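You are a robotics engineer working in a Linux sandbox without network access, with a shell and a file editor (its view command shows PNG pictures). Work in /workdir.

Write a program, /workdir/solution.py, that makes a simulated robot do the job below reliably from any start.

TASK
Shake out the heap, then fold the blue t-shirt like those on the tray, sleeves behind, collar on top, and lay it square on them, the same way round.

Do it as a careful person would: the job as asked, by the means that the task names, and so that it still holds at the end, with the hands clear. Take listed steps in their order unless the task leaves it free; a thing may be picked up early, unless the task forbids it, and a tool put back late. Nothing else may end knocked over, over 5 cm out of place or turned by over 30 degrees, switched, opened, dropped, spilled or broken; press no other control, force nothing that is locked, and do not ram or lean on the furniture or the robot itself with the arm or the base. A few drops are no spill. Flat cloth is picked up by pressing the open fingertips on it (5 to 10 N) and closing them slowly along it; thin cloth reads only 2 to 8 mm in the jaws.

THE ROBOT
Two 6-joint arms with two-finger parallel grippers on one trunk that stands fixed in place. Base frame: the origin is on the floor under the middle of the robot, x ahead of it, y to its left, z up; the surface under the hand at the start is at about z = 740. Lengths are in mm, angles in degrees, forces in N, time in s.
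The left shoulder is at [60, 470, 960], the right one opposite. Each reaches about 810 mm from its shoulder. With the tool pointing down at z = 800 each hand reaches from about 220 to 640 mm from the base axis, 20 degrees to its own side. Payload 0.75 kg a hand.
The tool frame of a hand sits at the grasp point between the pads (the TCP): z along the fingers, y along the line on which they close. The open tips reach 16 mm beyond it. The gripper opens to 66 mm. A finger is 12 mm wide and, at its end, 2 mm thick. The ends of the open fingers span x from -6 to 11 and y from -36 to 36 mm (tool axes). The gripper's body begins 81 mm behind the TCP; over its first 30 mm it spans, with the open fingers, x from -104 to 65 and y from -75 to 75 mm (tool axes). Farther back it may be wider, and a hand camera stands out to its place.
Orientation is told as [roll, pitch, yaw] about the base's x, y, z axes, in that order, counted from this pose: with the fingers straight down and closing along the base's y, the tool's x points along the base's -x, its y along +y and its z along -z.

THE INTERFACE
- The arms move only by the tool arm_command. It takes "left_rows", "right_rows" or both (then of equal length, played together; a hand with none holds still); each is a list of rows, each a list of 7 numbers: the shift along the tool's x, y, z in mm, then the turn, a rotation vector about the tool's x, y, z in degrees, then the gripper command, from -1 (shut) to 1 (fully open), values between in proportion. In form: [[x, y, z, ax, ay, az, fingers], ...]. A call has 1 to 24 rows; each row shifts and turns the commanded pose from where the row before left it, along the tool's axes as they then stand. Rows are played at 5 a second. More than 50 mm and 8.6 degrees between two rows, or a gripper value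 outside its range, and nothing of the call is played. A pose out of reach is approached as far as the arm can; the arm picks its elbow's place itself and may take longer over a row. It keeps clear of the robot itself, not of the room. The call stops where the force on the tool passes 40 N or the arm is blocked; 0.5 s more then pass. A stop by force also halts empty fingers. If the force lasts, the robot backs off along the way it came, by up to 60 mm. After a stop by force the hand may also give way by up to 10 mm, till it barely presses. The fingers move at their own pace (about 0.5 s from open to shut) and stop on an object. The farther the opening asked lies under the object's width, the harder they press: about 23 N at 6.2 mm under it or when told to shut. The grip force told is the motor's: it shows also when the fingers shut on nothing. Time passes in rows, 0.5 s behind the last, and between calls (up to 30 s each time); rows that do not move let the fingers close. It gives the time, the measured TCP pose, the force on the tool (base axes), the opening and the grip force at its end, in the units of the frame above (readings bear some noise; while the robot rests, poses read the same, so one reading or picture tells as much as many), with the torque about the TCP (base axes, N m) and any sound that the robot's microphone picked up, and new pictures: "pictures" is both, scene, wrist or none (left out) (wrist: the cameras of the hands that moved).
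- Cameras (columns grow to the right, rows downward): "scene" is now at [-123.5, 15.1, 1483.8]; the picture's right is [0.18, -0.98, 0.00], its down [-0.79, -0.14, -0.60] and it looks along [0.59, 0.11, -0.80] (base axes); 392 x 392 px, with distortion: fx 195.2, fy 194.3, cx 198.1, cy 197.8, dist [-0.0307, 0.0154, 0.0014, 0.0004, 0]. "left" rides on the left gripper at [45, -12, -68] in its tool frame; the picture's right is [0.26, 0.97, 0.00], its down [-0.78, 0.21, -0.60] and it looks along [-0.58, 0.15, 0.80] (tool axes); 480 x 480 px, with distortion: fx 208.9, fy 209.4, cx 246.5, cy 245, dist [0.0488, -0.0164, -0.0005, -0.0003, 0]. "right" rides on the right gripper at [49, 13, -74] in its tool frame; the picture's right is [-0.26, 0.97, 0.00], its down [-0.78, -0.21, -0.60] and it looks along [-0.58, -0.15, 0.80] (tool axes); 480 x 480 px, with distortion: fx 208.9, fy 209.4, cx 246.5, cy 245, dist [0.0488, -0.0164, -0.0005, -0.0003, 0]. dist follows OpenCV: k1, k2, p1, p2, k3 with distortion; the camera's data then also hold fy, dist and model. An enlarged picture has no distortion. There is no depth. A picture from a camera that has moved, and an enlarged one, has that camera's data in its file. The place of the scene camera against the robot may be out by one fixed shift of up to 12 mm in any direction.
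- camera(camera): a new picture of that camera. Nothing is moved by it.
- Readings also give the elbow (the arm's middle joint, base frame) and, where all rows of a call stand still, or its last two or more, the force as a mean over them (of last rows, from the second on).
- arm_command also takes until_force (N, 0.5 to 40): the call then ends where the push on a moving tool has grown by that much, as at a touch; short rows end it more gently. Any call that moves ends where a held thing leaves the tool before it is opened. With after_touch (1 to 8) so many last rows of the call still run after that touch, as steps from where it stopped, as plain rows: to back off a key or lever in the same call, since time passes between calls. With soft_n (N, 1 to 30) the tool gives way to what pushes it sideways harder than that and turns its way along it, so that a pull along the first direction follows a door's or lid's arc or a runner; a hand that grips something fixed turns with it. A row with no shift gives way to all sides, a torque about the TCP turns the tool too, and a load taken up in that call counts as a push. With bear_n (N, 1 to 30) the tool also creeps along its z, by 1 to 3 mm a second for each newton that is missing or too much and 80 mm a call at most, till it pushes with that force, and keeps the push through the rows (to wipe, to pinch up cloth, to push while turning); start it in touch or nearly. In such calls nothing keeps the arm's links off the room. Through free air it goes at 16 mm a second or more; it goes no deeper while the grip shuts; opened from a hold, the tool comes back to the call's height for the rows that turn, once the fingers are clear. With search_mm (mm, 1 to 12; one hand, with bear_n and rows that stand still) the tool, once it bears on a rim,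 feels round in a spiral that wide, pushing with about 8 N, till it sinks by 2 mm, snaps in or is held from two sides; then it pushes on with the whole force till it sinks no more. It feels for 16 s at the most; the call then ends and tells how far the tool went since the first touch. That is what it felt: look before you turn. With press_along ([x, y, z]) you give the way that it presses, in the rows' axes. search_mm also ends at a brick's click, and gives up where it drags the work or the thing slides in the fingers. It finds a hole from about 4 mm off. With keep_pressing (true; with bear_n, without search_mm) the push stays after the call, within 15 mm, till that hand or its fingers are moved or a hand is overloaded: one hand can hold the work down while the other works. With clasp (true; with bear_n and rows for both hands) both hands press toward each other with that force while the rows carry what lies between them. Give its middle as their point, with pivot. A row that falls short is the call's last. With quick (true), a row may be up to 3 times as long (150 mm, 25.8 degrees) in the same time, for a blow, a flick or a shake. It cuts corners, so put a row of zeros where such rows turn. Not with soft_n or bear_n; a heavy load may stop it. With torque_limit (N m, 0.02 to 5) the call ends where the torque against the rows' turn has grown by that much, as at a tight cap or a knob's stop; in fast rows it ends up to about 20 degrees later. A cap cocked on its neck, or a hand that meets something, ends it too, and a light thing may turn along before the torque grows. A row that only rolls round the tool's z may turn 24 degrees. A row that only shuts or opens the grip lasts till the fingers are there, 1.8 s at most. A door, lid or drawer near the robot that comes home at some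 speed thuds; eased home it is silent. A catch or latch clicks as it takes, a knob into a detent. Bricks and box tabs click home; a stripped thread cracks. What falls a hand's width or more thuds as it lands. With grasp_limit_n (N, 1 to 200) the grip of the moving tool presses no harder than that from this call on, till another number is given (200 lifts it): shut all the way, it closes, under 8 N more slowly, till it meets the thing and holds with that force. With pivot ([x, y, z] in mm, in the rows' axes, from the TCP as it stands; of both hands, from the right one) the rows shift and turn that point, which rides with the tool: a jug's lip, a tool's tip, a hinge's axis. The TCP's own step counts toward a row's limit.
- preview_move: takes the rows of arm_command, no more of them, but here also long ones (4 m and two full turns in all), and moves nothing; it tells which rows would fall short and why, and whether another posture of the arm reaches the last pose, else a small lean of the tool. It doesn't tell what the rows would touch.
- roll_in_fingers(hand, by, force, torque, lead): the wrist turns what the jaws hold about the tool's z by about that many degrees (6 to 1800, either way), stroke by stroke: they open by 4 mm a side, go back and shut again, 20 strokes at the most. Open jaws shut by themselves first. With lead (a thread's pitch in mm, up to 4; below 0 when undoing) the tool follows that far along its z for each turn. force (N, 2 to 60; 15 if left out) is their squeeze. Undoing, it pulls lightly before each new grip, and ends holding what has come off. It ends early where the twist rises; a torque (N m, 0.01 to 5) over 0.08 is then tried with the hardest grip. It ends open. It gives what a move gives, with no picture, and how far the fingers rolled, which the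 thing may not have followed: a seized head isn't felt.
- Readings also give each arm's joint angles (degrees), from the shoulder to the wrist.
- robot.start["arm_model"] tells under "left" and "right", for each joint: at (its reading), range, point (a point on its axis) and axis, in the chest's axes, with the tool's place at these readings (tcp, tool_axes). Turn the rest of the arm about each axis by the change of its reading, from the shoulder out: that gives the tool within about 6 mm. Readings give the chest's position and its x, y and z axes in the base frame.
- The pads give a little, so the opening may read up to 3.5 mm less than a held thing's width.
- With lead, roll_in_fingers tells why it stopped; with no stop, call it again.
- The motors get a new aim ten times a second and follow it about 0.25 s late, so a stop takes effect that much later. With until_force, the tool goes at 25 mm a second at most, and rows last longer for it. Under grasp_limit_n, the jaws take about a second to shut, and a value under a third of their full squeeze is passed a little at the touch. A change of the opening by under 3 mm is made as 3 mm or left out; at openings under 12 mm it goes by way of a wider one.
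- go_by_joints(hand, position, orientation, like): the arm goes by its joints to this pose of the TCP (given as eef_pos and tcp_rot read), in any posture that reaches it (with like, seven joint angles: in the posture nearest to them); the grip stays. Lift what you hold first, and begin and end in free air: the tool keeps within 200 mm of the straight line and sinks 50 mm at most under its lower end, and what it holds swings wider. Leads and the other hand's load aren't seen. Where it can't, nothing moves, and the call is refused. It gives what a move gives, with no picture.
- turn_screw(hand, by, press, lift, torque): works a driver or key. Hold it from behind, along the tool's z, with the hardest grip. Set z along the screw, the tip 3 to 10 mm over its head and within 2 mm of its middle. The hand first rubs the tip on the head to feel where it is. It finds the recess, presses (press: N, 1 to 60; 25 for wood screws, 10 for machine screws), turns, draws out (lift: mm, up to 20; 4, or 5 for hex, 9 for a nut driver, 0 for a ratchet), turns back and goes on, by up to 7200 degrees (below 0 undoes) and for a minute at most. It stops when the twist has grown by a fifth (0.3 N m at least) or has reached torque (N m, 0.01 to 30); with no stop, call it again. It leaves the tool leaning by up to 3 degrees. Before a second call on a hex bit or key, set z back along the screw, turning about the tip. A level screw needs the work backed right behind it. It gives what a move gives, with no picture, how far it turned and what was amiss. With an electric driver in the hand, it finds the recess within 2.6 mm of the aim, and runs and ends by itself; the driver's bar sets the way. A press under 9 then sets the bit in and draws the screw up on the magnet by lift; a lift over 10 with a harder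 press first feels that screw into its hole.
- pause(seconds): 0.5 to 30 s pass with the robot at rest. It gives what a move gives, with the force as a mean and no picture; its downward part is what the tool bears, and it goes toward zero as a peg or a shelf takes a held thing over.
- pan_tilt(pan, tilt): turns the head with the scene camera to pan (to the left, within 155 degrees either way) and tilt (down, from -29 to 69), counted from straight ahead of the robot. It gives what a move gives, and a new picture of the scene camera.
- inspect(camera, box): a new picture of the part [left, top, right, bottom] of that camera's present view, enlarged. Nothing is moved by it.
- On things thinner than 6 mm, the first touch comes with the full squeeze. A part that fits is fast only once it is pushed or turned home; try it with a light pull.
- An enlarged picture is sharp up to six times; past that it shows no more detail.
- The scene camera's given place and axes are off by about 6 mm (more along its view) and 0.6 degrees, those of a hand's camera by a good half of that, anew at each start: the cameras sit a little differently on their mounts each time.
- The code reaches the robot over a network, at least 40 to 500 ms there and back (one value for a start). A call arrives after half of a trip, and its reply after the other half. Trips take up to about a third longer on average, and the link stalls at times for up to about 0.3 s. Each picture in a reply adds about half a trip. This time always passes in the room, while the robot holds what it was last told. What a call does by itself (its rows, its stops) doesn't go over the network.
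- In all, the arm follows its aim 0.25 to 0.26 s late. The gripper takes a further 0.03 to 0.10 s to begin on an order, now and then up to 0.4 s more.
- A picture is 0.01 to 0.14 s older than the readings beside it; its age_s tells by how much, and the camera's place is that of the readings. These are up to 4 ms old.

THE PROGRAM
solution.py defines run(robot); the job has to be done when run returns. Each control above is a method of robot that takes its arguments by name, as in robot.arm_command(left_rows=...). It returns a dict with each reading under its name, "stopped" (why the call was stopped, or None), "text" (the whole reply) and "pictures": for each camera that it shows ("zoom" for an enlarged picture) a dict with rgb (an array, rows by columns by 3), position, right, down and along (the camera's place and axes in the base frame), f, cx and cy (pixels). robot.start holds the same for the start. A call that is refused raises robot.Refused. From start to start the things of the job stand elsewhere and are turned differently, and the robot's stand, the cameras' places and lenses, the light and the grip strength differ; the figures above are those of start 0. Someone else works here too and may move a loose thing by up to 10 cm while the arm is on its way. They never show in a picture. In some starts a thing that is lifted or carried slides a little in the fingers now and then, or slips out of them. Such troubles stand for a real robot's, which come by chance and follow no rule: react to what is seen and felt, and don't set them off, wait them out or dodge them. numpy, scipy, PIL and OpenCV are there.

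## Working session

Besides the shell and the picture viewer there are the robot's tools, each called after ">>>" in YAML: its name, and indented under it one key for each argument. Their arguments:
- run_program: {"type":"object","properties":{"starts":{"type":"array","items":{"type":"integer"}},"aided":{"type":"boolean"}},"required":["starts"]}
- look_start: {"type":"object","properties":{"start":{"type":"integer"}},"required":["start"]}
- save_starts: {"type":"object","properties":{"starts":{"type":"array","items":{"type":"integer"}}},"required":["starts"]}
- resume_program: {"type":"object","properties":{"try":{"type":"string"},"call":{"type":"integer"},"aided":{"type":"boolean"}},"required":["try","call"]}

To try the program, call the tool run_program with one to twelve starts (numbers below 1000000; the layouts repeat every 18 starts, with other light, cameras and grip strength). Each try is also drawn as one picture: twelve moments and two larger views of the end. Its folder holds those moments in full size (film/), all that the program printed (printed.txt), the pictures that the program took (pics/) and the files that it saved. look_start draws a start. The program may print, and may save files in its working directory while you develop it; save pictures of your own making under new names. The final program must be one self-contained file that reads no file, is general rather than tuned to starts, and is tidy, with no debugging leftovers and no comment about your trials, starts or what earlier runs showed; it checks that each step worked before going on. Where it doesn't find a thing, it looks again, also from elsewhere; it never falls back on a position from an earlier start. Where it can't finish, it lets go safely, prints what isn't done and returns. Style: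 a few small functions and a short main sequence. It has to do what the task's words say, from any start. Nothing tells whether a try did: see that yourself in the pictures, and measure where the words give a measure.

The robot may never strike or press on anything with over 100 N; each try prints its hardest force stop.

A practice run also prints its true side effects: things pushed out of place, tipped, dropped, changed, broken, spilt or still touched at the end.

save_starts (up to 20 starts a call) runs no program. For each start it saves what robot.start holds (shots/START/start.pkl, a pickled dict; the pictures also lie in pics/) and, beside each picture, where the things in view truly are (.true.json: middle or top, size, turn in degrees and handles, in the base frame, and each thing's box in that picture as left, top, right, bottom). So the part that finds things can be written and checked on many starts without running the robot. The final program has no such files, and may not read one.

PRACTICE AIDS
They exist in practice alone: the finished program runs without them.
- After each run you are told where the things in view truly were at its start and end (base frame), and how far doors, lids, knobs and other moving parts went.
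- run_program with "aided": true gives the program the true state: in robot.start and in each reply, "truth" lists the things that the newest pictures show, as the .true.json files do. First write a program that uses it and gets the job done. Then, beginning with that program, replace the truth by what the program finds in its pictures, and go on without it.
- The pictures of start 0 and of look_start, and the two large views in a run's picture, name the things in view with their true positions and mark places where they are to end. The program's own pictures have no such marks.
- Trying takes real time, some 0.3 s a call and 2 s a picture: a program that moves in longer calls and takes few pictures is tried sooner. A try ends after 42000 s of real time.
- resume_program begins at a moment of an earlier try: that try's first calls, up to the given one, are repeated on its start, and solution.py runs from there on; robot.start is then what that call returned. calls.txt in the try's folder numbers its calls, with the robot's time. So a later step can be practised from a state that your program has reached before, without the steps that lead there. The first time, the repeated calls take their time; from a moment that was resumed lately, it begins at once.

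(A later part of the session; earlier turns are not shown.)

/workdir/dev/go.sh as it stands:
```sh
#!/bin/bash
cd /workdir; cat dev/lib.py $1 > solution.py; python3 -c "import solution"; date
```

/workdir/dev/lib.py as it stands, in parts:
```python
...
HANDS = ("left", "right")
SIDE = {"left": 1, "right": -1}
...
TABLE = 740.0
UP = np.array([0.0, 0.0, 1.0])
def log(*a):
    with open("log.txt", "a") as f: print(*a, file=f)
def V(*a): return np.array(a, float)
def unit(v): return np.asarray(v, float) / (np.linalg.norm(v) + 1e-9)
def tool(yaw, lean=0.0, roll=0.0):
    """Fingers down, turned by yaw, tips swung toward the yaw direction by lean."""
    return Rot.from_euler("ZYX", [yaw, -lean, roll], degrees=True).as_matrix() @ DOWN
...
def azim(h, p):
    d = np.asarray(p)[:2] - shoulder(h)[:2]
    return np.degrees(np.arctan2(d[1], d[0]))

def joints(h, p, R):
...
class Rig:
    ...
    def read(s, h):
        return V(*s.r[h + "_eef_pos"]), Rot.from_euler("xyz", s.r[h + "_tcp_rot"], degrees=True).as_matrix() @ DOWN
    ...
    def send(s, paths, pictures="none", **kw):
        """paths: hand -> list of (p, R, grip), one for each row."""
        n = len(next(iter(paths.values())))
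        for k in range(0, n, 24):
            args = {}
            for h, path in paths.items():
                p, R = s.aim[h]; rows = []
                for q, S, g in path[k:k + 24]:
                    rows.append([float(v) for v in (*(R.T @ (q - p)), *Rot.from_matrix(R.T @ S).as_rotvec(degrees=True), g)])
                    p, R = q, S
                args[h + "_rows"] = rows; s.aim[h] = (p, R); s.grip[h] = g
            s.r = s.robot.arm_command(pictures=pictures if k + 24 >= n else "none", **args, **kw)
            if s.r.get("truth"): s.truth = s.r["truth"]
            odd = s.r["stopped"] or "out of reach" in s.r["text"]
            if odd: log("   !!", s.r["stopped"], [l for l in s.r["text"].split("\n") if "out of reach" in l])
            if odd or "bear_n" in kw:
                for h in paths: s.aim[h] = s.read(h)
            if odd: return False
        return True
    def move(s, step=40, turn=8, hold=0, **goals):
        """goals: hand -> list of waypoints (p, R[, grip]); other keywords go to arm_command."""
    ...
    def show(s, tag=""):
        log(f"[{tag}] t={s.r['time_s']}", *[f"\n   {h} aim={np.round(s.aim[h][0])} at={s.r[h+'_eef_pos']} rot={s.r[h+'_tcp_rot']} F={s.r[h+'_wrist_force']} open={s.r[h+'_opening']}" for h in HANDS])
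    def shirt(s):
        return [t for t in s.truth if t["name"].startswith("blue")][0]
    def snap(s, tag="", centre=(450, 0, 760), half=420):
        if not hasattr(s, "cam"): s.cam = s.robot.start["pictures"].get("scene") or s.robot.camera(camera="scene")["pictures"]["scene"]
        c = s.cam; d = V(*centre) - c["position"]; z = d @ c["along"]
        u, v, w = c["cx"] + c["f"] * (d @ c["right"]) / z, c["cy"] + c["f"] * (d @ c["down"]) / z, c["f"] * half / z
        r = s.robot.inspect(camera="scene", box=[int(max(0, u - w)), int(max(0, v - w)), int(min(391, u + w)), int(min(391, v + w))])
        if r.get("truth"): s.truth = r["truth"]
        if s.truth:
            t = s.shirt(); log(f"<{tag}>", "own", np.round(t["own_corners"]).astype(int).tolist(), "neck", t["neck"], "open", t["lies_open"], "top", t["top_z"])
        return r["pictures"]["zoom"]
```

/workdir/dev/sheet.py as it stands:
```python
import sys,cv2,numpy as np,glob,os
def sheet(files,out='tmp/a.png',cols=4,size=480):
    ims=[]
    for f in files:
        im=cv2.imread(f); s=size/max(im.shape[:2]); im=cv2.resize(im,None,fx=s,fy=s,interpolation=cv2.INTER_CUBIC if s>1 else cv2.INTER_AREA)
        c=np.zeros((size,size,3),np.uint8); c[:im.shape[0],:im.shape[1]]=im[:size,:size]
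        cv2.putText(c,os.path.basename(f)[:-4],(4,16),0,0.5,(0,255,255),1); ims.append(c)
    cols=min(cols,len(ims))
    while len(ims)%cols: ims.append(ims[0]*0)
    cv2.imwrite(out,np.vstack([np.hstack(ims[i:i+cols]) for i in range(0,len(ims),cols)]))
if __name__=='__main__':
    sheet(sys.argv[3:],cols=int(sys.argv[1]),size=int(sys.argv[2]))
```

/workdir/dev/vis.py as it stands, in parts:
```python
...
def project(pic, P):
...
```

View /workdir/tmp/a.png

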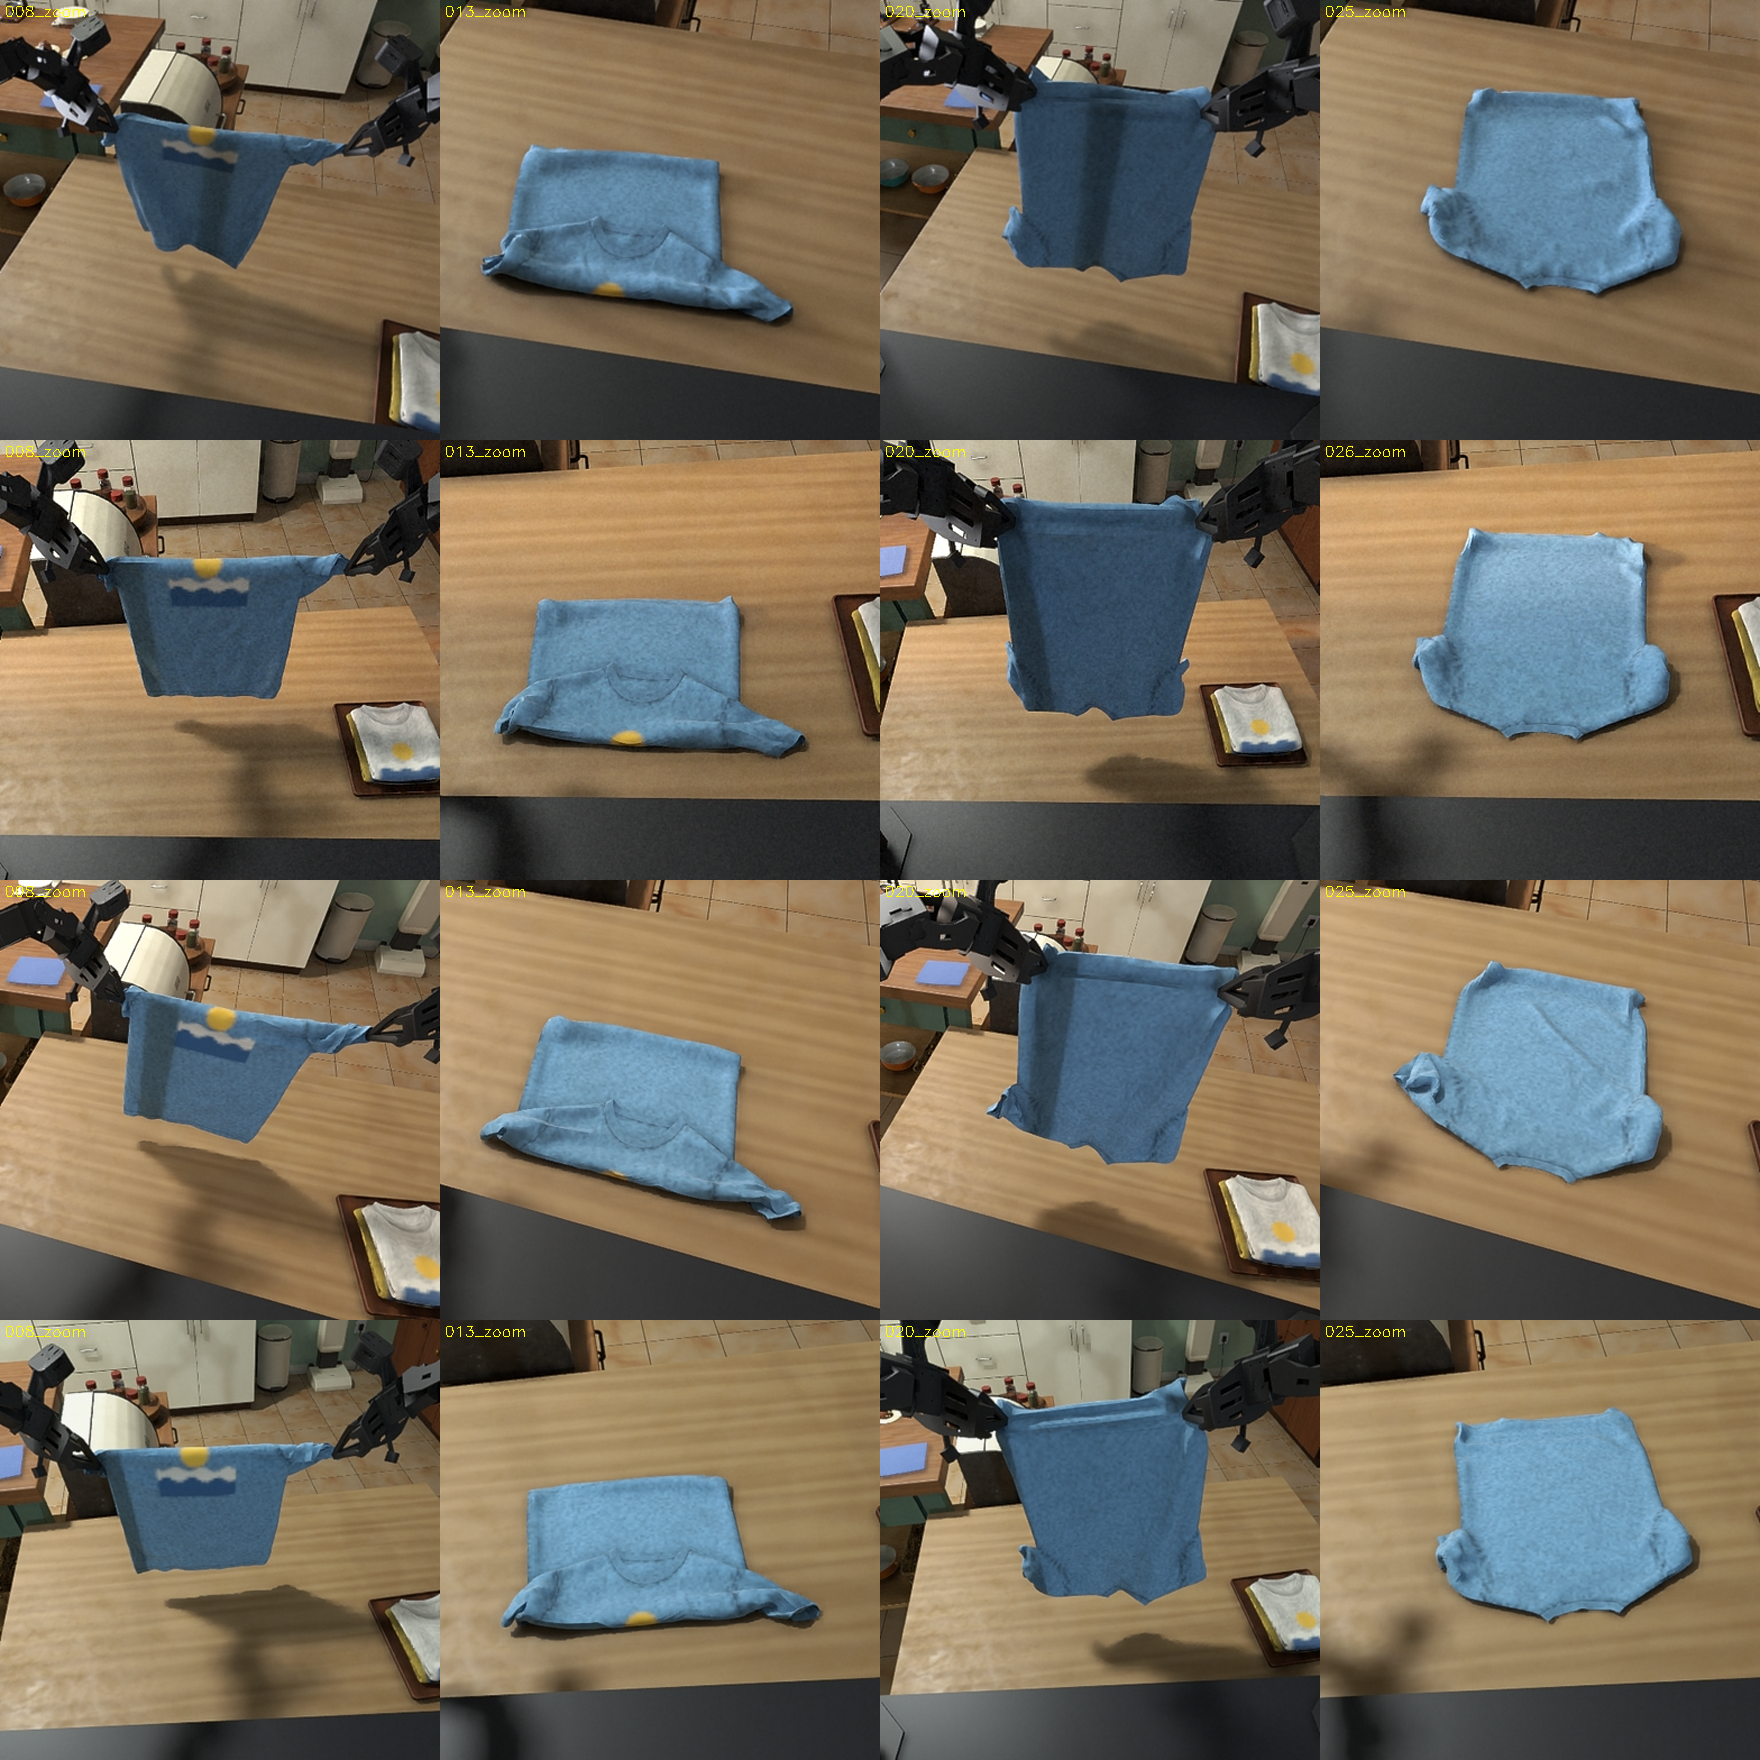

